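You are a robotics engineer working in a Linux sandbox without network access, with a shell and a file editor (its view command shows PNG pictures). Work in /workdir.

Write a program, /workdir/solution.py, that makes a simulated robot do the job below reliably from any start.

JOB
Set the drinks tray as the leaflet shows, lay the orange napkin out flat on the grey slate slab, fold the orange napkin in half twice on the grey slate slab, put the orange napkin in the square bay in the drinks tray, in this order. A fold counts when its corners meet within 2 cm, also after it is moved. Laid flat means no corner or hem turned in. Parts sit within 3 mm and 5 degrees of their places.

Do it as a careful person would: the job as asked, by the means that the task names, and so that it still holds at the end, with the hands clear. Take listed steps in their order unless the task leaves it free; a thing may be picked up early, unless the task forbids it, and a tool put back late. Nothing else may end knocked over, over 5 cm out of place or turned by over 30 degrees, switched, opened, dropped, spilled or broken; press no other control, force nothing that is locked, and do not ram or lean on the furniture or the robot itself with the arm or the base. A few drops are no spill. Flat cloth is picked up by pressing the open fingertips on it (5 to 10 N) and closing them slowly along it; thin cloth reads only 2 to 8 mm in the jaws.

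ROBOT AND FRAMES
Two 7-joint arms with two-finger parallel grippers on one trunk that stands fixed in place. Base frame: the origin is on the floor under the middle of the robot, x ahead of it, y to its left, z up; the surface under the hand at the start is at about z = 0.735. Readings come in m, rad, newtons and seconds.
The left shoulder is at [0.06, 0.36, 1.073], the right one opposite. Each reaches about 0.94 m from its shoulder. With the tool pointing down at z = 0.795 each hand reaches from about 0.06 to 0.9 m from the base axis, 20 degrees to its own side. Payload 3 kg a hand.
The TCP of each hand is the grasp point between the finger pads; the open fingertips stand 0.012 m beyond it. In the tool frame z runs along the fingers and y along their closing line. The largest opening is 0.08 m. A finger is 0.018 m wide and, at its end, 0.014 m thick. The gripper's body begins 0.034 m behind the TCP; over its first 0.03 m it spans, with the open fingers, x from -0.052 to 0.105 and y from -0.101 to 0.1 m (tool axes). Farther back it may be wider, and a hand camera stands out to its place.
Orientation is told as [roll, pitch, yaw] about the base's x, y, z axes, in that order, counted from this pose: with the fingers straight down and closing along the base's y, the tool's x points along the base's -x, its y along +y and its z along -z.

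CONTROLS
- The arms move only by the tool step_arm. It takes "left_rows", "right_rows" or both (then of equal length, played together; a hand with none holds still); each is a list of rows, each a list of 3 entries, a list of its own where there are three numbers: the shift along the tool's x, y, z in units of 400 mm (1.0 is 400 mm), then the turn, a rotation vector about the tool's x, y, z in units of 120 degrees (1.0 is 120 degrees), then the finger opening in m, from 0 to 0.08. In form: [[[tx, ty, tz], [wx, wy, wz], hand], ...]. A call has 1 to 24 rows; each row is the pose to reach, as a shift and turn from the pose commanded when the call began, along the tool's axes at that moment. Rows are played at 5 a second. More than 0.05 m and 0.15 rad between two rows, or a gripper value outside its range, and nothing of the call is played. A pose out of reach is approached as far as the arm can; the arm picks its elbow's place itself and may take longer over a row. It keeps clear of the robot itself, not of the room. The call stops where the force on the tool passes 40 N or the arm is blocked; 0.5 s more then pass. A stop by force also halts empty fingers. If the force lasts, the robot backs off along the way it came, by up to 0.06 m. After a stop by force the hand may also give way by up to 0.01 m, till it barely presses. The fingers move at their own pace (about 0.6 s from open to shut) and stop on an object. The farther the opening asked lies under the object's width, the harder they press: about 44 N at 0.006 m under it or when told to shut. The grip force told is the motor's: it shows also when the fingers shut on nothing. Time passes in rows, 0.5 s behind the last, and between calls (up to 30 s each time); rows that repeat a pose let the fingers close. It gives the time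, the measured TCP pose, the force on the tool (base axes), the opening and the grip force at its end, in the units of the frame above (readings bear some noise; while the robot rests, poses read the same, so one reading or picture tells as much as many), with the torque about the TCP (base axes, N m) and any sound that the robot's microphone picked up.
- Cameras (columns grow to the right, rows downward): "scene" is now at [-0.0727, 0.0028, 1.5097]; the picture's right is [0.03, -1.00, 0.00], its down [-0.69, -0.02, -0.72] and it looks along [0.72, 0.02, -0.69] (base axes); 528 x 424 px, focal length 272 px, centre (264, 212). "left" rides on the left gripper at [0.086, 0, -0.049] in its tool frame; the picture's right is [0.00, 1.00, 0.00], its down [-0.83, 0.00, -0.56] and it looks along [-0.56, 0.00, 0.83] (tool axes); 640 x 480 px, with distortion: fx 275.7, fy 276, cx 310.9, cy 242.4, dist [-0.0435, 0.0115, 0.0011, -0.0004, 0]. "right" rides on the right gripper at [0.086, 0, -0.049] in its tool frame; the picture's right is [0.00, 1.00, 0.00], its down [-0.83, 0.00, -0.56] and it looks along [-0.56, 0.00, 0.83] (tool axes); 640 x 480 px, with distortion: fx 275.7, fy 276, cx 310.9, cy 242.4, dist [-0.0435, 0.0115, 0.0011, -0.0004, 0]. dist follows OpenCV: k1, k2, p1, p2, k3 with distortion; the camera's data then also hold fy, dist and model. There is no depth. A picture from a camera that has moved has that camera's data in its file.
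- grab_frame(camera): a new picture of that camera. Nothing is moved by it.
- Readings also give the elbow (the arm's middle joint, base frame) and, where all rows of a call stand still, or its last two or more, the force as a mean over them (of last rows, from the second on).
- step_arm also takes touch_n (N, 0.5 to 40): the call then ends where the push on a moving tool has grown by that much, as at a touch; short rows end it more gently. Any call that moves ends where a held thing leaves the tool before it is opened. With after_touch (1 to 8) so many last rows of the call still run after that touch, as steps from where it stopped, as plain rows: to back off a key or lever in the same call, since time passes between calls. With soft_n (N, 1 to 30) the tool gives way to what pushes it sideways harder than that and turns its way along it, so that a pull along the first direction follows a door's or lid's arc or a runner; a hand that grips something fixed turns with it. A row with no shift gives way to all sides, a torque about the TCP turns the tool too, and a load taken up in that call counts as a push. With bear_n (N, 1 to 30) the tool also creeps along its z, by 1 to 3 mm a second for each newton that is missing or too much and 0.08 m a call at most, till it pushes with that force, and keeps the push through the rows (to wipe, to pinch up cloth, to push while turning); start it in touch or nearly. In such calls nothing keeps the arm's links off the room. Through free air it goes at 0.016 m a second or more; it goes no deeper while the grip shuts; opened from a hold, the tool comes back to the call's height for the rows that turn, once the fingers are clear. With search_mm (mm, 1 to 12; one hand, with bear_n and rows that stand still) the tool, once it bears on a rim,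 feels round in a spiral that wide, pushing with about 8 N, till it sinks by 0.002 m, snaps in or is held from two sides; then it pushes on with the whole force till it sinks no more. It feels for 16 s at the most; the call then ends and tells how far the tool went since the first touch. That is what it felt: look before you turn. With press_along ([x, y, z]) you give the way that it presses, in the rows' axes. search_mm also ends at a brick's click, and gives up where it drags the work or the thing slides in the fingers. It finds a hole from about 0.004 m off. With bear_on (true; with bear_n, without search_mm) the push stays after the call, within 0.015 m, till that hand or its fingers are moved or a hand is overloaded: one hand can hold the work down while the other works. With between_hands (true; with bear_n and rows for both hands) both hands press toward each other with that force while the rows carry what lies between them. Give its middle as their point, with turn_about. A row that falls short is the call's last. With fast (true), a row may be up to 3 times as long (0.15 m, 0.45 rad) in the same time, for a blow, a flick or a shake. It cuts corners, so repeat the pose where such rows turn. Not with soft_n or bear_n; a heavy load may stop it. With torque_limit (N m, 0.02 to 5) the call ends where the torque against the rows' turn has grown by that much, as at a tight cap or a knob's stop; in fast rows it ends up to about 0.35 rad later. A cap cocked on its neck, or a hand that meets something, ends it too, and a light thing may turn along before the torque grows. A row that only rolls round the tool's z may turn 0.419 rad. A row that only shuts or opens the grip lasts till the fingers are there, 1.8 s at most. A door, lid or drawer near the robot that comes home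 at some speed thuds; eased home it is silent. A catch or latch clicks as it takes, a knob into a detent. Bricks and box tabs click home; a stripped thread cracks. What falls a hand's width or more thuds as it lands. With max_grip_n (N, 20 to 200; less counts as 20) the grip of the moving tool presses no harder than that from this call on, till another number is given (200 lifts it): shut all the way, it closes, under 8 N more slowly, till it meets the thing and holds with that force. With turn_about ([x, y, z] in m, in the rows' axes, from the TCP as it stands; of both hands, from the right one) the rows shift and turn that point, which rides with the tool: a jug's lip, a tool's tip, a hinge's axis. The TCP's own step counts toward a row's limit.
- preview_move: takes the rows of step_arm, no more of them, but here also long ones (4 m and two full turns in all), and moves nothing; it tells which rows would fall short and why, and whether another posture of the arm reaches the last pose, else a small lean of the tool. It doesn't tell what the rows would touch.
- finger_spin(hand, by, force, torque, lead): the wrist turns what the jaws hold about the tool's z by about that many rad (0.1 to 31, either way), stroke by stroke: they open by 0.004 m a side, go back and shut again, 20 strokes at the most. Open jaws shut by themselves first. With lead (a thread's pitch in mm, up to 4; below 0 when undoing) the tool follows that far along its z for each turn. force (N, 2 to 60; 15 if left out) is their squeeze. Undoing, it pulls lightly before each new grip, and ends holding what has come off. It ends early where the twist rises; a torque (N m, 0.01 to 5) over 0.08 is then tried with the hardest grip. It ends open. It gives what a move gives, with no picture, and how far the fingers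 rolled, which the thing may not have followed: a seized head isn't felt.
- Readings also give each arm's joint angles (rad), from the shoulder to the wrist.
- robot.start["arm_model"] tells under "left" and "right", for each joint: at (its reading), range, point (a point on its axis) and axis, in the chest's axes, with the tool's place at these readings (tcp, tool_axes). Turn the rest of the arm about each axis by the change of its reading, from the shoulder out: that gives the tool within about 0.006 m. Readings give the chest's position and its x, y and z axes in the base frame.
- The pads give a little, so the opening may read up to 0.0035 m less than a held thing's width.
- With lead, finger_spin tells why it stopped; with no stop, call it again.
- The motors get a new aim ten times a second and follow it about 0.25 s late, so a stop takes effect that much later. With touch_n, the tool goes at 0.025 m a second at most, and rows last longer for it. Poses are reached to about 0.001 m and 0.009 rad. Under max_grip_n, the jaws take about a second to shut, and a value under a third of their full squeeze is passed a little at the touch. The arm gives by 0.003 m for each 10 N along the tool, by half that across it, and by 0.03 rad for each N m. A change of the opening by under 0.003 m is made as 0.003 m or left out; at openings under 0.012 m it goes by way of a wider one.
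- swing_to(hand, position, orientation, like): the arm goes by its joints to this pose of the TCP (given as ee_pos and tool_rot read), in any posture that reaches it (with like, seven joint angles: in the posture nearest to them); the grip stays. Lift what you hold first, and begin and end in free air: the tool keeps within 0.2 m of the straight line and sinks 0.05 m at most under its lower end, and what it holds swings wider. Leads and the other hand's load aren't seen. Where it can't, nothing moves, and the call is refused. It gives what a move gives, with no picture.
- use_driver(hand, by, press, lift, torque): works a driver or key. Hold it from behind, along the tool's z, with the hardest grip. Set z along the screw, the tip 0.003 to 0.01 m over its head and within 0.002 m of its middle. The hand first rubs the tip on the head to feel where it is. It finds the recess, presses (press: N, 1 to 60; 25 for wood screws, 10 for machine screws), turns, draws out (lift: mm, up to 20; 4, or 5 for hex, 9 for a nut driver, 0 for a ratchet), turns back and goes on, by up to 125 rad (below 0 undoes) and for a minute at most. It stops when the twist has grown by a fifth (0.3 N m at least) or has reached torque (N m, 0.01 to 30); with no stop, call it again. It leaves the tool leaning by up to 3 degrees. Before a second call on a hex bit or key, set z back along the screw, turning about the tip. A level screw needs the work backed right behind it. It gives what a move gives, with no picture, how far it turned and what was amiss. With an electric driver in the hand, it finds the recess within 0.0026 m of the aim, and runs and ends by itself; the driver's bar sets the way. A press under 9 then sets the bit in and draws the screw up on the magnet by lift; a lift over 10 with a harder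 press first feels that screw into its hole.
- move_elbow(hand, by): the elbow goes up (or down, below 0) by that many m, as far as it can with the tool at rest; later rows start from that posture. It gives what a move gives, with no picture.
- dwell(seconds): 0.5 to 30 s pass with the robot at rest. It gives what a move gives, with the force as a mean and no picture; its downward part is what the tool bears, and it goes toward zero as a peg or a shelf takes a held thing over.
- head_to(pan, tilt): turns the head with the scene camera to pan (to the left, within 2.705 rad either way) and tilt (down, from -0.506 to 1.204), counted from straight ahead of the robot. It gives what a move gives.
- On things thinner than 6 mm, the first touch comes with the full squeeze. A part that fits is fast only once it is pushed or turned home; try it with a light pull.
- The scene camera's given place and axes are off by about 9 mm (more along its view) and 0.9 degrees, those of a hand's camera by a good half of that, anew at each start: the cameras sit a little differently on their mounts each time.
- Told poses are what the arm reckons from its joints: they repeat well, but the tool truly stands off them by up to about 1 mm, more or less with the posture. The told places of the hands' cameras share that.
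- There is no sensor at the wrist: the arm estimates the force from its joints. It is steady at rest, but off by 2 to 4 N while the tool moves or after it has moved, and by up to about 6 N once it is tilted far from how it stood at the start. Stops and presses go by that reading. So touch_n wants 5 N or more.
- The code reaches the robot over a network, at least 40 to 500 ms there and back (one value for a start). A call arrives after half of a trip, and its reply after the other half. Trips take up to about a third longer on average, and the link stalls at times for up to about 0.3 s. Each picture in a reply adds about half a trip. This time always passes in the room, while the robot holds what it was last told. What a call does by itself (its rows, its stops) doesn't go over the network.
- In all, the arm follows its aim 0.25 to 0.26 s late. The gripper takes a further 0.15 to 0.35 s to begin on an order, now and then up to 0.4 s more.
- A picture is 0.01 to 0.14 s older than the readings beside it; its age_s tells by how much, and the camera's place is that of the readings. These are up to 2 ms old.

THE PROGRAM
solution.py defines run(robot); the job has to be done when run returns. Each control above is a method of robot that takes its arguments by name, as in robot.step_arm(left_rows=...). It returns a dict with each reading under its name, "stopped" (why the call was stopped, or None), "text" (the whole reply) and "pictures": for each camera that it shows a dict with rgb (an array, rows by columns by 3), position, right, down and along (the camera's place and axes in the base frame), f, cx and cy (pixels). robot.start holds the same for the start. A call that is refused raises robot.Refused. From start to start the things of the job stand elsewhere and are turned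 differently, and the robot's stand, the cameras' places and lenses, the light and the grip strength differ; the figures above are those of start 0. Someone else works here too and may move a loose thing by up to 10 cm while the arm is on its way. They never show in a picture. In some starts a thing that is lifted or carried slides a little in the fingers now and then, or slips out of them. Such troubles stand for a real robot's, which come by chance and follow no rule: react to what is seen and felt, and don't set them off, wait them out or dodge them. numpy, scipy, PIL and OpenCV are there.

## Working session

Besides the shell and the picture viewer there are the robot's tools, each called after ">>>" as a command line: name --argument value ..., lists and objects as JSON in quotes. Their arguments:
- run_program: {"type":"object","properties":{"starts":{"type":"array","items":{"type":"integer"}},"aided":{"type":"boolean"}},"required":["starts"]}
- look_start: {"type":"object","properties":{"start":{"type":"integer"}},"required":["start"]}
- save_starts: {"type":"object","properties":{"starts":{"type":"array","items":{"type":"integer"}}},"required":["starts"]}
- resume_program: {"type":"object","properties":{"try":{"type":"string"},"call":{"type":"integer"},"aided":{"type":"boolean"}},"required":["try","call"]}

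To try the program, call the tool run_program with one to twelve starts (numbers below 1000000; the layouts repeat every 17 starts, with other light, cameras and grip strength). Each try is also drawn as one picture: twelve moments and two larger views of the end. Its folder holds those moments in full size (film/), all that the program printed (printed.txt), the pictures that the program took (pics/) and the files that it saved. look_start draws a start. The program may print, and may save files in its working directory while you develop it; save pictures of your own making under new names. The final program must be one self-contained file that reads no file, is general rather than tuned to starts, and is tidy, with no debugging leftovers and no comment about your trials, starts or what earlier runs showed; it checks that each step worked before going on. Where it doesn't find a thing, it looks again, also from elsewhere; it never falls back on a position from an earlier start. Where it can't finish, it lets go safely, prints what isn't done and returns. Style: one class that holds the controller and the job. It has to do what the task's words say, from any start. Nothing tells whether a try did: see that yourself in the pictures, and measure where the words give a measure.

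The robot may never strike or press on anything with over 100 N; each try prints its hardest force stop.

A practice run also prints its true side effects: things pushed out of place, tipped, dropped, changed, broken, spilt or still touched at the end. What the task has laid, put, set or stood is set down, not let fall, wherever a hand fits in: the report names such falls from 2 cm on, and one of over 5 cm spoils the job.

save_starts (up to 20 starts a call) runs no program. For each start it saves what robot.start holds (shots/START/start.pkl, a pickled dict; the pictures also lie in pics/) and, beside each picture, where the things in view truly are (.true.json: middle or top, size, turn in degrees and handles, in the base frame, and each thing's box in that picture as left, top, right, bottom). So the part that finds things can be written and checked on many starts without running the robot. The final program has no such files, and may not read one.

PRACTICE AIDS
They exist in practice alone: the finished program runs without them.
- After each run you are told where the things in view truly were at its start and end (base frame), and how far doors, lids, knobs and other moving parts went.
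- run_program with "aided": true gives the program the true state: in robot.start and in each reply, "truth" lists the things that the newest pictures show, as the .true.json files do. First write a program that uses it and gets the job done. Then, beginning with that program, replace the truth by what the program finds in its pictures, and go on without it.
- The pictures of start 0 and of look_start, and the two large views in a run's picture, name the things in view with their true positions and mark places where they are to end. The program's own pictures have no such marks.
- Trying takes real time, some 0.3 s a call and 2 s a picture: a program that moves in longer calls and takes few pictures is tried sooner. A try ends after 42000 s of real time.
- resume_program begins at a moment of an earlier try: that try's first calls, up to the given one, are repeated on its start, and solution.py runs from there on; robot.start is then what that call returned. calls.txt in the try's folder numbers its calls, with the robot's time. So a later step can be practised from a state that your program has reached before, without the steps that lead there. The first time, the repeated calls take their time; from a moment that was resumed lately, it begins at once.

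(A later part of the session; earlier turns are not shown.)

>>> run_program --starts '[106,107,108,109,110,111,112,113,114,115,116,117]' --aided true

```text
start 106: the program ran to its end; ended at 1107 s after 486 calls; force stops 0; side effects: none; picture: runs/040_start106/film.png
truly, at the start (base frame, m): walnut drinks tray middle [0.787, -0.091, 0.746], turned -95.0 degrees; walnut wine decanter middle [0.877, -0.354, 0.799], turned -11.0 degrees; amber glass stopper middle [0.614, -0.13, 0.753], turned 113.0 degrees; green liqueur glass middle [0.559, 0.097, 0.762], turned -105.0 degrees; green liqueur glass middle [0.621, 0.028, 0.762], turned 128.0 degrees; green liqueur glass middle [0.628, -0.059, 0.762], turned 58.0 degrees; green liqueur glass middle [0.547, -0.119, 0.762], turned 57.0 degrees; green liqueur glass middle [0.622, -0.281, 0.762], turned 0.0 degrees; green liqueur glass middle [0.628, -0.203, 0.762], turned -123.0 degrees; yellow olive pot middle [0.668, -0.357, 0.759], turned -78.0 degrees; yellow pot lid middle [0.577, -0.367, 0.75], turned 25.0 degrees; orange napkin middle [0.728, 0.286, 0.75], its own corners [[0.766, 0.341, 0.736], [0.786, 0.238, 0.736], [0.677, 0.166, 0.736], [0.679, 0.39, 0.737]], 40% lying open; grey slate slab top [0.72, 0.313, 0.735], turned 0.0 degrees; square bay in the drinks tray top [0.795, 0.003, 0.743], turned -95.0 degrees; wooden stopper ring middle [0.738, -0.342, 0.743], turned -90.0 degrees; brass acorn cap middle [0.785, 0.515, 0.747], turned -90.0 degrees
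truly, at the end (base frame, m): walnut drinks tray middle [0.787, -0.091, 0.746], turned -95.0 degrees; walnut wine decanter middle [0.831, -0.13, 0.807], turned -22.0 degrees; amber glass stopper middle [0.831, -0.131, 0.875], turned -134.0 degrees; green liqueur glass middle [0.71, -0.248, 0.77], turned -68.0 degrees; green liqueur glass middle [0.774, -0.253, 0.77], turned 82.0 degrees; green liqueur glass middle [0.714, -0.193, 0.77], turned 73.0 degrees; green liqueur glass middle [0.838, -0.258, 0.77], turned 35.0 degrees; green liqueur glass middle [0.841, -0.203, 0.77], turned 7.0 degrees; green liqueur glass middle [0.778, -0.197, 0.77], turned -102.0 degrees; yellow olive pot middle [0.735, -0.123, 0.767], turned -108.0 degrees; yellow pot lid middle [0.735, -0.123, 0.799], turned 36.0 degrees; orange napkin middle [0.786, -0.001, 0.747], its own corners [[0.712, -0.056, 0.746], [0.722, -0.06, 0.749], [0.721, -0.061, 0.75], [0.725, -0.057, 0.744]], 26% lying open; grey slate slab top [0.72, 0.313, 0.735], turned 0.0 degrees; square bay in the drinks tray top [0.795, 0.003, 0.743], turned -95.0 degrees; small round cheese middle [0.58, 0.742, 0.756], turned 120.0 degrees; green roof middle [0.645, 0.597, 0.759], turned -90.0 degrees

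start 107: the program ran to its end; ended at 2257 s after 775 calls; force stops 0; side effects: none; picture: runs/040_start107/film.png
truly, at the start (base frame, m): walnut drinks tray middle [0.797, 0.003, 0.746], turned 90.0 degrees; walnut wine decanter middle [0.843, -0.369, 0.799], turned 52.0 degrees; amber glass stopper middle [0.926, -0.279, 0.753], turned -37.0 degrees; green liqueur glass middle [0.557, 0.003, 0.762], turned -32.0 degrees; green liqueur glass middle [0.633, 0.037, 0.762], turned 76.0 degrees; green liqueur glass middle [0.766, -0.281, 0.762], turned 75.0 degrees; green liqueur glass middle [0.621, -0.059, 0.762], turned 174.0 degrees; green liqueur glass middle [0.601, -0.139, 0.762], turned -96.0 degrees; green liqueur glass middle [0.623, -0.248, 0.762], turned -113.0 degrees; yellow olive pot middle [0.664, -0.352, 0.759], turned -106.0 degrees; yellow pot lid middle [0.571, -0.369, 0.75], turned -63.0 degrees; orange napkin middle [0.715, 0.344, 0.754], its own corners [[0.753, 0.38, 0.736], [0.753, 0.28, 0.75], [0.736, 0.302, 0.783], [0.684, 0.44, 0.738]], 25% lying open; grey slate slab top [0.72, 0.313, 0.735], turned 0.0 degrees; square bay in the drinks tray top [0.798, -0.092, 0.743], turned 90.0 degrees; wooden stopper ring middle [0.738, -0.342, 0.743], turned -90.0 degrees; brass acorn cap middle [0.785, 0.515, 0.747], turned -90.0 degrees
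truly, at the end (base frame, m): walnut drinks tray middle [0.797, 0.003, 0.746], turned 90.0 degrees; walnut wine decanter middle [0.751, 0.038, 0.807], turned 82.0 degrees; amber glass stopper middle [0.751, 0.038, 0.875], turned -37.0 degrees; green liqueur glass middle [0.859, 0.166, 0.77], turned -54.0 degrees; green liqueur glass middle [0.796, 0.166, 0.77], turned 61.0 degrees; green liqueur glass middle [0.733, 0.165, 0.77], turned 75.0 degrees; green liqueur glass middle [0.797, 0.11, 0.77], turned 136.0 degrees; green liqueur glass middle [0.861, 0.109, 0.77], turned -118.0 degrees; green liqueur glass middle [0.733, 0.109, 0.77], turned -105.0 degrees; yellow olive pot middle [0.848, 0.039, 0.767], turned -77.0 degrees; yellow pot lid middle [0.848, 0.039, 0.799], turned -40.0 degrees; orange napkin middle [0.69, 0.306, 0.741], its own corners [[0.568, 0.33, 0.737], [0.791, 0.42, 0.74], [0.686, 0.392, 0.738], [0.65, 0.167, 0.749]], 55% lying open; grey slate slab top [0.72, 0.313, 0.735], turned 0.0 degrees; square bay in the drinks tray top [0.798, -0.092, 0.743], turned 90.0 degrees; small round cheese middle [0.58, 0.742, 0.756], turned 120.0 degrees; green roof middle [0.645, 0.597, 0.759], turned -90.0 degrees

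start 108: the program ran to its end; ended at 1396 s after 584 calls; force stops 0; side effects: none; picture: runs/040_start108/film.png
truly, at the start (base frame, m): walnut drinks tray middle [0.784, 0.026, 0.746], turned 84.0 degrees; walnut wine decanter middle [0.866, -0.254, 0.799], turned -49.0 degrees; amber glass stopper middle [0.676, -0.226, 0.754], turned -113.0 degrees; green liqueur glass middle [0.597, 0.161, 0.762], turned -55.0 degrees; green liqueur glass middle [0.536, 0.058, 0.762], turned -69.0 degrees; green liqueur glass middle [0.607, 0.055, 0.762], turned 174.0 degrees; green liqueur glass middle [0.568, -0.043, 0.762], turned 148.0 degrees; green liqueur glass middle [0.613, -0.131, 0.762], turned -89.0 degrees; green liqueur glass middle [0.587, -0.191, 0.762], turned -71.0 degrees; yellow olive pot middle [0.658, -0.309, 0.759], turned -86.0 degrees; yellow pot lid middle [0.573, -0.287, 0.75], turned -155.0 degrees; orange napkin middle [0.657, 0.37, 0.75], its own corners [[0.692, 0.431, 0.736], [0.697, 0.324, 0.75], [0.679, 0.343, 0.788], [0.585, 0.461, 0.736]], 33% lying open; grey slate slab top [0.72, 0.363, 0.735], turned 0.0 degrees; square bay in the drinks tray top [0.774, -0.069, 0.743], turned 84.0 degrees; wooden stopper ring middle [0.676, -0.226, 0.743], turned -113.0 degrees; leaflet middle [1.035, -0.05, 0.868], turned -93.0 degrees
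truly, at the end (base frame, m): walnut drinks tray middle [0.784, 0.026, 0.746], turned 83.0 degrees; walnut wine decanter middle [0.743, 0.066, 0.807], turned -41.0 degrees; amber glass stopper middle [0.743, 0.066, 0.875], turned -76.0 degrees; green liqueur glass middle [0.797, 0.132, 0.77], turned -85.0 degrees; green liqueur glass middle [0.739, 0.194, 0.77], turned -54.0 degrees; green liqueur glass middle [0.732, 0.139, 0.77], turned -179.0 degrees; green liqueur glass middle [0.803, 0.187, 0.77], turned 171.0 degrees; green liqueur glass middle [0.866, 0.18, 0.77], turned -96.0 degrees; green liqueur glass middle [0.861, 0.123, 0.77], turned -82.0 degrees; yellow olive pot middle [0.838, 0.055, 0.767], turned -87.0 degrees; yellow pot lid middle [0.837, 0.055, 0.799], turned -163.0 degrees; orange napkin middle [0.767, -0.073, 0.747], its own corners [[0.691, -0.123, 0.749], [0.698, -0.125, 0.744], [0.695, -0.123, 0.752], [0.7, -0.101, 0.747]], 26% lying open; grey slate slab top [0.72, 0.363, 0.735], turned 0.0 degrees; square bay in the drinks tray top [0.774, -0.069, 0.743], turned 83.0 degrees; green roof middle [0.645, 0.647, 0.759], turned -90.0 degrees; small round cheese middle [0.58, 0.792, 0.756], turned 120.0 degrees

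start 109: the program ran to its end; ended at 1282 s after 526 calls; force stops 0; side effects: none; picture: runs/040_start109/film.png
truly, at the start (base frame, m): walnut drinks tray middle [0.796, -0.062, 0.746], turned -95.0 degrees; walnut wine decanter middle [0.809, -0.423, 0.799], turned 0.0 degrees; amber glass stopper middle [0.839, -0.353, 0.753], turned 96.0 degrees; green liqueur glass middle [0.626, -0.166, 0.762], turned 102.0 degrees; green liqueur glass middle [0.645, -0.313, 0.762], turned 56.0 degrees; green liqueur glass middle [0.619, 0.042, 0.762], turned -50.0 degrees; green liqueur glass middle [0.562, -0.064, 0.762], turned 146.0 degrees; green liqueur glass middle [0.558, -0.181, 0.762], turned -93.0 degrees; green liqueur glass middle [0.556, -0.262, 0.762], turned 139.0 degrees; yellow olive pot middle [0.721, -0.313, 0.759], turned -95.0 degrees; yellow pot lid middle [0.602, -0.403, 0.75], turned 170.0 degrees; orange napkin middle [0.685, 0.235, 0.756], its own corners [[0.687, 0.289, 0.736], [0.732, 0.204, 0.742], [0.737, 0.234, 0.766], [0.595, 0.302, 0.736]], 26% lying open; square bay in the drinks tray top [0.805, 0.033, 0.743], turned -95.0 degrees; wooden stopper ring middle [0.738, -0.392, 0.743], turned -90.0 degrees
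truly, at the end (base frame, m): walnut drinks tray middle [0.796, -0.062, 0.746], turned -95.0 degrees; walnut wine decanter middle [0.84, -0.102, 0.807], turned 23.0 degrees; amber glass stopper middle [0.84, -0.102, 0.874], turned 152.0 degrees; green liqueur glass middle [0.717, -0.218, 0.77], turned 102.0 degrees; green liqueur glass middle [0.844, -0.23, 0.77], turned 57.0 degrees; green liqueur glass middle [0.723, -0.162, 0.77], turned -78.0 degrees; green liqueur glass middle [0.78, -0.224, 0.77], turned 115.0 degrees; green liqueur glass middle [0.786, -0.168, 0.77], turned -95.0 degrees; green liqueur glass middle [0.85, -0.174, 0.77], turned 163.0 degrees; yellow olive pot middle [0.743, -0.094, 0.767], turned -95.0 degrees; yellow pot lid middle [0.743, -0.094, 0.799], turned 163.0 degrees; orange napkin middle [0.797, 0.028, 0.746], its own corners [[0.722, -0.018, 0.744], [0.73, -0.018, 0.747], [0.726, -0.015, 0.758], [0.733, -0.016, 0.763]], 26% lying open; grey slate slab top [0.72, 0.263, 0.735], turned 0.0 degrees; square bay in the drinks tray top [0.805, 0.033, 0.743], turned -95.0 degrees; small round cheese middle [0.58, 0.692, 0.756], turned 120.0 degrees; green roof middle [0.645, 0.547, 0.759], turned -90.0 degrees

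start 110: the program ran to its end; ended at 1542 s after 557 calls; force stops 0; side effects: none; picture: runs/040_start110/film.png
truly, at the start (base frame, m): walnut drinks tray middle [0.793, 0.004, 0.746], turned -88.0 degrees; walnut wine decanter middle [0.907, -0.344, 0.799], turned 169.0 degrees; amber glass stopper middle [0.617, -0.217, 0.753], turned -92.0 degrees; green liqueur glass middle [0.596, 0.097, 0.762], turned -56.0 degrees; green liqueur glass middle [0.628, -0.077, 0.762], turned 160.0 degrees; green liqueur glass middle [0.526, 0.054, 0.762], turned 71.0 degrees; green liqueur glass middle [0.555, -0.261, 0.762], turned -85.0 degrees; green liqueur glass middle [0.55, -0.09, 0.762], turned 7.0 degrees; green liqueur glass middle [0.602, 0.004, 0.762], turned -50.0 degrees; yellow olive pot middle [0.771, -0.268, 0.759], turned -87.0 degrees; yellow pot lid middle [0.692, -0.273, 0.75], turned 161.0 degrees; orange napkin middle [0.647, 0.312, 0.752], its own corners [[0.67, 0.363, 0.736], [0.694, 0.277, 0.736], [0.654, 0.297, 0.772], [0.587, 0.408, 0.736]], 33% lying open; grey slate slab top [0.72, 0.313, 0.735], turned 0.0 degrees; square bay in the drinks tray top [0.789, 0.099, 0.743], turned -88.0 degrees; wooden stopper ring middle [0.738, -0.342, 0.743], turned -90.0 degrees; brass acorn cap middle [0.785, 0.515, 0.747], turned -90.0 degrees
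truly, at the end (base frame, m): walnut drinks tray middle [0.793, 0.004, 0.746], turned -88.0 degrees; walnut wine decanter middle [0.84, -0.031, 0.807], turned -176.0 degrees; amber glass stopper middle [0.841, -0.03, 0.874], turned 5.0 degrees; green liqueur glass middle [0.798, -0.159, 0.77], turned -77.0 degrees; green liqueur glass middle [0.796, -0.102, 0.77], turned 153.0 degrees; green liqueur glass middle [0.733, -0.104, 0.77], turned 24.0 degrees; green liqueur glass middle [0.861, -0.099, 0.77], turned -85.0 degrees; green liqueur glass middle [0.863, -0.156, 0.77], turned 8.0 degrees; green liqueur glass middle [0.736, -0.16, 0.77], turned -105.0 degrees; yellow olive pot middle [0.744, -0.035, 0.767], turned -95.0 degrees; yellow pot lid middle [0.743, -0.035, 0.799], turned 161.0 degrees; orange napkin middle [0.781, 0.092, 0.746], its own corners [[0.716, 0.032, 0.744], [0.715, 0.033, 0.747], [0.719, 0.037, 0.751], [0.72, 0.034, 0.752]], 27% lying open; grey slate slab top [0.72, 0.313, 0.735], turned 0.0 degrees; square bay in the drinks tray top [0.789, 0.099, 0.743], turned -88.0 degrees; small round cheese middle [0.58, 0.742, 0.756], turned 120.0 degrees; green roof middle [0.645, 0.597, 0.759], turned -90.0 degrees

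start 111: the program ran to its end; ended at 1417 s after 607 calls; force stops 0; side effects: none; picture: runs/040_start111/film.png
truly, at the start (base frame, m): walnut drinks tray middle [0.803, -0.017, 0.746], turned 87.0 degrees; walnut wine decanter middle [0.884, -0.361, 0.799], turned -11.0 degrees; amber glass stopper middle [0.697, -0.4, 0.753], turned -45.0 degrees; green liqueur glass middle [0.561, 0.101, 0.762], turned -4.0 degrees; green liqueur glass middle [0.64, 0.024, 0.762], turned -141.0 degrees; green liqueur glass middle [0.56, -0.046, 0.762], turned -86.0 degrees; green liqueur glass middle [0.599, -0.128, 0.762], turned 152.0 degrees; green liqueur glass middle [0.615, -0.254, 0.762], turned 70.0 degrees; green liqueur glass middle [0.554, -0.198, 0.762], turned -175.0 degrees; yellow olive pot middle [0.65, -0.333, 0.759], turned -87.0 degrees; yellow pot lid middle [0.566, -0.366, 0.75], turned 29.0 degrees; orange napkin middle [0.692, 0.366, 0.75], its own corners [[0.723, 0.416, 0.736], [0.732, 0.325, 0.748], [0.63, 0.233, 0.736], [0.643, 0.466, 0.736]], 40% lying open; grey slate slab top [0.72, 0.313, 0.735], turned 0.0 degrees; square bay in the drinks tray top [0.798, -0.112, 0.743], turned 87.0 degrees; wooden stopper ring middle [0.738, -0.342, 0.743], turned -90.0 degrees; brass acorn cap middle [0.785, 0.515, 0.747], turned -90.0 degrees
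truly, at the end (base frame, m): walnut drinks tray middle [0.803, -0.017, 0.746], turned 87.0 degrees; walnut wine decanter middle [0.76, 0.022, 0.807], turned -25.0 degrees; amber glass stopper middle [0.759, 0.022, 0.874], turned -115.0 degrees; green liqueur glass middle [0.875, 0.142, 0.77], turned 5.0 degrees; green liqueur glass middle [0.809, 0.089, 0.77], turned -171.0 degrees; green liqueur glass middle [0.812, 0.146, 0.77], turned -57.0 degrees; green liqueur glass middle [0.744, 0.093, 0.77], turned 167.0 degrees; green liqueur glass middle [0.748, 0.148, 0.77], turned 75.0 degrees; green liqueur glass middle [0.873, 0.085, 0.77], turned 171.0 degrees; yellow olive pot middle [0.855, 0.016, 0.767], turned 153.0 degrees; yellow pot lid middle [0.855, 0.016, 0.799], turned -31.0 degrees; orange napkin middle [0.79, -0.117, 0.746], its own corners [[0.721, -0.169, 0.749], [0.717, -0.172, 0.75], [0.719, -0.171, 0.744], [0.725, -0.172, 0.752]], 26% lying open; grey slate slab top [0.72, 0.313, 0.735], turned 0.0 degrees; square bay in the drinks tray top [0.798, -0.112, 0.743], turned 87.0 degrees; small round cheese middle [0.58, 0.742, 0.756], turned 120.0 degrees; green roof middle [0.645, 0.597, 0.759], turned -90.0 degrees

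start 112: the program ran to its end; ended at 1558 s after 570 calls; force stops 0; side effects: none; picture: runs/040_start112/film.png
truly, at the start (base frame, m): walnut drinks tray middle [0.801, -0.05, 0.746], turned -91.0 degrees; walnut wine decanter middle [0.888, -0.373, 0.799], turned 174.0 degrees; amber glass stopper middle [0.852, -0.294, 0.753], turned -105.0 degrees; green liqueur glass middle [0.636, 0.05, 0.762], turned -133.0 degrees; green liqueur glass middle [0.622, -0.015, 0.762], turned -96.0 degrees; green liqueur glass middle [0.533, 0.066, 0.762], turned 41.0 degrees; green liqueur glass middle [0.622, -0.116, 0.762], turned 70.0 degrees; green liqueur glass middle [0.553, -0.155, 0.762], turned 115.0 degrees; green liqueur glass middle [0.907, -0.304, 0.762], turned 174.0 degrees; yellow olive pot middle [0.635, -0.347, 0.759], turned 26.0 degrees; yellow pot lid middle [0.587, -0.241, 0.75], turned 91.0 degrees; orange napkin middle [0.643, 0.247, 0.751], its own corners [[0.661, 0.297, 0.736], [0.706, 0.228, 0.751], [0.694, 0.243, 0.757], [0.561, 0.328, 0.736]], 31% lying open; grey slate slab top [0.72, 0.313, 0.735], turned 0.0 degrees; square bay in the drinks tray top [0.803, 0.045, 0.743], turned -91.0 degrees; wooden stopper ring middle [0.738, -0.342, 0.743], turned -90.0 degrees
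truly, at the end (base frame, m): walnut drinks tray middle [0.8, -0.05, 0.746], turned -92.0 degrees; walnut wine decanter middle [0.845, -0.086, 0.807], turned -178.0 degrees; amber glass stopper middle [0.846, -0.086, 0.876], turned -62.0 degrees; green liqueur glass middle [0.733, -0.154, 0.77], turned -177.0 degrees; green liqueur glass middle [0.796, -0.156, 0.77], turned -135.0 degrees; green liqueur glass middle [0.796, -0.212, 0.77], turned 42.0 degrees; green liqueur glass middle [0.86, -0.212, 0.77], turned 77.0 degrees; green liqueur glass middle [0.86, -0.158, 0.77], turned 107.0 degrees; green liqueur glass middle [0.732, -0.211, 0.77], turned 145.0 degrees; yellow olive pot middle [0.75, -0.085, 0.767], turned 18.0 degrees; yellow pot lid middle [0.749, -0.084, 0.799], turned 76.0 degrees; orange napkin middle [0.792, 0.042, 0.749], its own corners [[0.715, -0.004, 0.744], [0.717, -0.001, 0.745], [0.721, 0.007, 0.751], [0.722, -0.014, 0.744]], 27% lying open; grey slate slab top [0.72, 0.313, 0.735], turned 0.0 degrees; square bay in the drinks tray top [0.802, 0.045, 0.743], turned -92.0 degrees; small round cheese middle [0.58, 0.742, 0.756], turned 120.0 degrees; green roof middle [0.645, 0.597, 0.759], turned -90.0 degrees

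start 113: the program ran to its end; ended at 924 s after 417 calls; force stops 0; side effects: none; picture: runs/040_start113/film.png
truly, at the start (base frame, m): walnut drinks tray middle [0.787, -0.067, 0.746], turned -94.0 degrees; walnut wine decanter middle [0.807, -0.332, 0.799], turned -94.0 degrees; amber glass stopper middle [0.735, -0.323, 0.754], turned -86.0 degrees; green liqueur glass middle [0.598, 0.119, 0.762], turned -100.0 degrees; green liqueur glass middle [0.607, 0.017, 0.762], turned 115.0 degrees; green liqueur glass middle [0.534, 0.018, 0.762], turned 168.0 degrees; green liqueur glass middle [0.569, -0.131, 0.762], turned 104.0 degrees; green liqueur glass middle [0.534, -0.219, 0.762], turned -2.0 degrees; green liqueur glass middle [0.604, -0.21, 0.762], turned -153.0 degrees; yellow olive pot middle [0.67, -0.368, 0.759], turned -89.0 degrees; yellow pot lid middle [0.58, -0.338, 0.75], turned -36.0 degrees; orange napkin middle [0.685, 0.237, 0.75], its own corners [[0.693, 0.295, 0.736], [0.732, 0.222, 0.738], [0.739, 0.235, 0.761], [0.588, 0.304, 0.736]], 30% lying open; grey slate slab top [0.72, 0.313, 0.735], turned 0.0 degrees; square bay in the drinks tray top [0.793, 0.028, 0.743], turned -94.0 degrees; wooden stopper ring middle [0.735, -0.323, 0.743], turned -86.0 degrees
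truly, at the end (base frame, m): walnut drinks tray middle [0.787, -0.067, 0.746], turned -94.0 degrees; walnut wine decanter middle [0.83, -0.106, 0.807], turned -71.0 degrees; amber glass stopper middle [0.83, -0.107, 0.875], turned 5.0 degrees; green liqueur glass middle [0.775, -0.23, 0.77], turned -145.0 degrees; green liqueur glass middle [0.715, -0.17, 0.77], turned 122.0 degrees; green liqueur glass middle [0.712, -0.225, 0.77], turned 131.0 degrees; green liqueur glass middle [0.779, -0.174, 0.77], turned 97.0 degrees; green liqueur glass middle [0.843, -0.178, 0.77], turned 12.0 degrees; green liqueur glass middle [0.839, -0.234, 0.77], turned -175.0 degrees; yellow olive pot middle [0.735, -0.1, 0.767], turned -97.0 degrees; yellow pot lid middle [0.734, -0.1, 0.799], turned -43.0 degrees; orange napkin middle [0.782, 0.023, 0.746], its own corners [[0.712, -0.031, 0.744], [0.706, -0.03, 0.745], [0.708, -0.019, 0.752], [0.715, -0.025, 0.75]], 27% lying open; grey slate slab top [0.72, 0.313, 0.735], turned 0.0 degrees; square bay in the drinks tray top [0.793, 0.028, 0.743], turned -94.0 degrees; small round cheese middle [0.58, 0.742, 0.756], turned 120.0 degrees; green roof middle [0.645, 0.597, 0.759], turned -90.0 degrees

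start 114: the program ran to its end; ended at 2034 s after 741 calls; force stops 0; side effects: none; picture: runs/040_start114/film.png
truly, at the start (base frame, m): walnut drinks tray middle [0.757, -0.132, 0.746], turned -91.0 degrees; walnut wine decanter middle [0.906, -0.432, 0.799], turned -146.0 degrees; amber glass stopper middle [0.808, -0.366, 0.754], turned -91.0 degrees; green liqueur glass middle [0.605, -0.034, 0.762], turned -47.0 degrees; green liqueur glass middle [0.536, -0.023, 0.762], turned 109.0 degrees; green liqueur glass middle [0.569, -0.122, 0.762], turned -4.0 degrees; green liqueur glass middle [0.565, -0.214, 0.762], turned 117.0 degrees; green liqueur glass middle [0.606, -0.292, 0.762], turned -87.0 degrees; green liqueur glass middle [0.655, -0.38, 0.762], turned -109.0 degrees; yellow olive pot middle [0.652, -0.459, 0.759], turned -99.0 degrees; yellow pot lid middle [0.569, -0.412, 0.75], turned -89.0 degrees; orange napkin middle [0.728, 0.174, 0.75], its own corners [[0.736, 0.236, 0.736], [0.811, 0.16, 0.736], [0.711, 0.05, 0.759], [0.628, 0.253, 0.736]], 42% lying open; grey slate slab top [0.72, 0.213, 0.735], turned 0.0 degrees; square bay in the drinks tray top [0.759, -0.037, 0.743], turned -91.0 degrees; brass acorn cap middle [0.785, 0.415, 0.747], turned -90.0 degrees; green roof middle [0.645, 0.497, 0.759], turned -90.0 degrees
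truly, at the end (base frame, m): walnut drinks tray middle [0.757, -0.132, 0.746], turned -91.0 degrees; walnut wine decanter middle [0.802, -0.169, 0.807], turned -153.0 degrees; amber glass stopper middle [0.803, -0.169, 0.876], turned -84.0 degrees; green liqueur glass middle [0.69, -0.237, 0.77], turned -26.0 degrees; green liqueur glass middle [0.69, -0.294, 0.77], turned 149.0 degrees; green liqueur glass middle [0.754, -0.295, 0.77], turned 18.0 degrees; green liqueur glass middle [0.817, -0.296, 0.77], turned 117.0 degrees; green liqueur glass middle [0.754, -0.239, 0.77], turned -52.0 degrees; green liqueur glass middle [0.818, -0.24, 0.77], turned -115.0 degrees; yellow olive pot middle [0.706, -0.168, 0.767], turned -114.0 degrees; yellow pot lid middle [0.705, -0.167, 0.799], turned -97.0 degrees; orange napkin middle [0.578, 0.226, 0.726], its own corners [[0.508, 0.347, 0.661], [0.51, 0.101, 0.68], [0.705, 0.102, 0.736], [0.685, 0.364, 0.747]], 71% lying open; grey slate slab top [0.72, 0.213, 0.735], turned 0.0 degrees; square bay in the drinks tray top [0.759, -0.037, 0.743], turned -91.0 degrees; small round cheese middle [0.58, 0.642, 0.756], turned 120.0 degrees; small round cheese middle [0.58, 0.712, 0.756], turned 50.0 degrees

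start 115: the program ran to its end; ended at 1044 s after 447 calls; force stops 0; side effects: none; picture: runs/040_start115/film.png
truly, at the start (base frame, m): walnut drinks tray middle [0.799, -0.103, 0.746], turned 92.0 degrees; walnut wine decanter middle [0.841, -0.406, 0.799], turned 28.0 degrees; amber glass stopper middle [0.753, -0.501, 0.753], turned 50.0 degrees; green liqueur glass middle [0.538, -0.016, 0.762], turned -107.0 degrees; green liqueur glass middle [0.645, -0.248, 0.762], turned 76.0 degrees; green liqueur glass middle [0.616, 0.008, 0.762], turned -79.0 degrees; green liqueur glass middle [0.645, -0.137, 0.762], turned 66.0 degrees; green liqueur glass middle [0.723, -0.357, 0.762], turned -143.0 degrees; green liqueur glass middle [0.614, -0.384, 0.762], turned 167.0 degrees; yellow olive pot middle [0.558, -0.459, 0.759], turned -83.0 degrees; yellow pot lid middle [0.526, -0.315, 0.75], turned -26.0 degrees; orange napkin middle [0.731, 0.203, 0.749], its own corners [[0.772, 0.239, 0.736], [0.773, 0.151, 0.753], [0.736, 0.153, 0.74], [0.659, 0.297, 0.737]], 36% lying open; grey slate slab top [0.72, 0.213, 0.735], turned 0.0 degrees; square bay in the drinks tray top [0.802, -0.198, 0.743], turned 92.0 degrees; brass acorn cap middle [0.785, 0.415, 0.747], turned -90.0 degrees; brass acorn cap middle [0.84, 0.415, 0.747], turned -90.0 degrees
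truly, at the end (base frame, m): walnut drinks tray middle [0.799, -0.103, 0.746], turned 92.0 degrees; walnut wine decanter middle [0.752, -0.069, 0.807], turned 51.0 degrees; amber glass stopper middle [0.752, -0.069, 0.875], turned 41.0 degrees; green liqueur glass middle [0.859, 0.004, 0.77], turned -100.0 degrees; green liqueur glass middle [0.733, 0.001, 0.77], turned 84.0 degrees; green liqueur glass middle [0.857, 0.062, 0.77], turned -71.0 degrees; green liqueur glass middle [0.795, 0.059, 0.77], turned 52.0 degrees; green liqueur glass middle [0.729, 0.056, 0.77], turned -144.0 degrees; green liqueur glass middle [0.797, 0.003, 0.77], turned -163.0 degrees; yellow olive pot middle [0.848, -0.065, 0.767], turned -128.0 degrees; yellow pot lid middle [0.849, -0.065, 0.799], turned 4.0 degrees; orange napkin middle [0.796, -0.203, 0.746], its own corners [[0.737, -0.263, 0.744], [0.728, -0.266, 0.752], [0.732, -0.261, 0.751], [0.737, -0.265, 0.752]], 26% lying open; grey slate slab top [0.72, 0.213, 0.735], turned 0.0 degrees; square bay in the drinks tray top [0.803, -0.198, 0.743], turned 92.0 degrees; small round cheese middle [0.58, 0.642, 0.756], turned 120.0 degrees; small round cheese middle [0.58, 0.712, 0.756], turned 50.0 degrees

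start 116: the program ran to its end; ended at 194 s after 80 calls; force stops 0; side effects: none; picture: runs/040_start116/film.png
truly, at the start (base frame, m): walnut drinks tray middle [0.793, -0.068, 0.746], turned -86.0 degrees; walnut wine decanter middle [0.918, -0.332, 0.799], turned 164.0 degrees; amber glass stopper middle [0.844, -0.331, 0.753], turned 90.0 degrees; green liqueur glass middle [0.604, 0.103, 0.762], turned -145.0 degrees; green liqueur glass middle [0.636, -0.005, 0.762], turned 97.0 degrees; green liqueur glass middle [0.538, 0.013, 0.762], turned 127.0 degrees; green liqueur glass middle [0.634, -0.094, 0.762], turned 107.0 degrees; green liqueur glass middle [0.577, -0.184, 0.762], turned 81.0 degrees; green liqueur glass middle [0.563, -0.09, 0.762], turned -43.0 degrees; yellow olive pot middle [0.655, -0.33, 0.759], turned -96.0 degrees; yellow pot lid middle [0.566, -0.291, 0.75], turned -46.0 degrees; orange napkin middle [0.68, 0.356, 0.753], its own corners [[0.709, 0.403, 0.736], [0.736, 0.315, 0.746], [0.737, 0.331, 0.743], [0.625, 0.449, 0.736]], 27% lying open; grey slate slab top [0.72, 0.313, 0.735], turned 0.0 degrees; square bay in the drinks tray top [0.786, 0.026, 0.743], turned -86.0 degrees; brass acorn cap middle [0.785, 0.515, 0.747], turned -90.0 degrees; green roof middle [0.645, 0.597, 0.759], turned -90.0 degrees
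truly, at the end (base frame, m): walnut drinks tray middle [0.793, -0.068, 0.746], turned -86.0 degrees; walnut wine decanter middle [0.996, -0.294, 0.762], turned 114.0 degrees; amber glass stopper middle [0.844, -0.331, 0.753], turned 90.0 degrees; green liqueur glass middle [0.604, 0.103, 0.762], turned -145.0 degrees; green liqueur glass middle [0.636, -0.005, 0.762], turned 97.0 degrees; green liqueur glass middle [0.538, 0.013, 0.762], turned 127.0 degrees; green liqueur glass middle [0.634, -0.094, 0.762], turned 107.0 degrees; green liqueur glass middle [0.577, -0.184, 0.762], turned 81.0 degrees; green liqueur glass middle [0.563, -0.09, 0.762], turned -43.0 degrees; yellow olive pot middle [0.655, -0.33, 0.759], turned -96.0 degrees; yellow pot lid middle [0.566, -0.291, 0.75], turned -46.0 degrees; orange napkin middle [0.68, 0.356, 0.753], its own corners [[0.709, 0.403, 0.736], [0.736, 0.315, 0.746], [0.737, 0.331, 0.743], [0.625, 0.449, 0.736]], 27% lying open; grey slate slab top [0.72, 0.313, 0.735], turned 0.0 degrees; square bay in the drinks tray top [0.786, 0.026, 0.743], turned -86.0 degrees; small round cheese middle [0.58, 0.742, 0.756], turned 120.0 degrees; green roof middle [0.645, 0.597, 0.759], turned -90.0 degrees

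start 117: the program ran to its end; ended at 1072 s after 467 calls; force stops 0; side effects: none; picture: runs/040_start117/film.png
truly, at the start (base frame, m): walnut drinks tray middle [0.781, -0.096, 0.746], turned -87.0 degrees; walnut wine decanter middle [0.86, -0.349, 0.799], turned -13.0 degrees; amber glass stopper middle [0.753, -0.334, 0.754], turned -82.0 degrees; green liqueur glass middle [0.55, 0.077, 0.762], turned 142.0 degrees; green liqueur glass middle [0.624, -0.284, 0.762], turned 11.0 degrees; green liqueur glass middle [0.561, -0.024, 0.762], turned -105.0 degrees; green liqueur glass middle [0.577, -0.103, 0.762], turned 87.0 degrees; green liqueur glass middle [0.558, -0.167, 0.762], turned -171.0 degrees; green liqueur glass middle [0.555, -0.288, 0.762], turned -122.0 degrees; yellow olive pot middle [0.666, -0.362, 0.759], turned -89.0 degrees; yellow pot lid middle [0.569, -0.383, 0.75], turned 128.0 degrees; orange napkin middle [0.693, 0.332, 0.75], its own corners [[0.708, 0.388, 0.736], [0.747, 0.304, 0.738], [0.74, 0.32, 0.769], [0.608, 0.416, 0.736]], 32% lying open; grey slate slab top [0.72, 0.313, 0.735], turned 0.0 degrees; square bay in the drinks tray top [0.776, -0.001, 0.743], turned -87.0 degrees; wooden stopper ring middle [0.753, -0.334, 0.743], turned -82.0 degrees
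truly, at the end (base frame, m): walnut drinks tray middle [0.78, -0.096, 0.746], turned -87.0 degrees; walnut wine decanter middle [0.828, -0.131, 0.807], turned -15.0 degrees; amber glass stopper middle [0.828, -0.13, 0.874], turned -8.0 degrees; green liqueur glass middle [0.852, -0.255, 0.77], turned 156.0 degrees; green liqueur glass middle [0.787, -0.259, 0.77], turned 11.0 degrees; green liqueur glass middle [0.72, -0.206, 0.77], turned -142.0 degrees; green liqueur glass middle [0.723, -0.261, 0.77], turned 87.0 degrees; green liqueur glass middle [0.784, -0.203, 0.77], turned -180.0 degrees; green liqueur glass middle [0.849, -0.199, 0.77], turned -97.0 degrees; yellow olive pot middle [0.731, -0.134, 0.767], turned -127.0 degrees; yellow pot lid middle [0.731, -0.135, 0.799], turned 111.0 degrees; orange napkin middle [0.769, -0.007, 0.746], its own corners [[0.701, -0.061, 0.744], [0.701, -0.069, 0.744], [0.701, -0.06, 0.749], [0.705, -0.057, 0.755]], 28% lying open; grey slate slab top [0.72, 0.313, 0.735], turned 0.0 degrees; square bay in the drinks tray top [0.776, -0.001, 0.743], turned -87.0 degrees; small round cheese middle [0.58, 0.742, 0.756], turned 120.0 degrees; green roof middle [0.645, 0.597, 0.759], turned -90.0 degrees
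```

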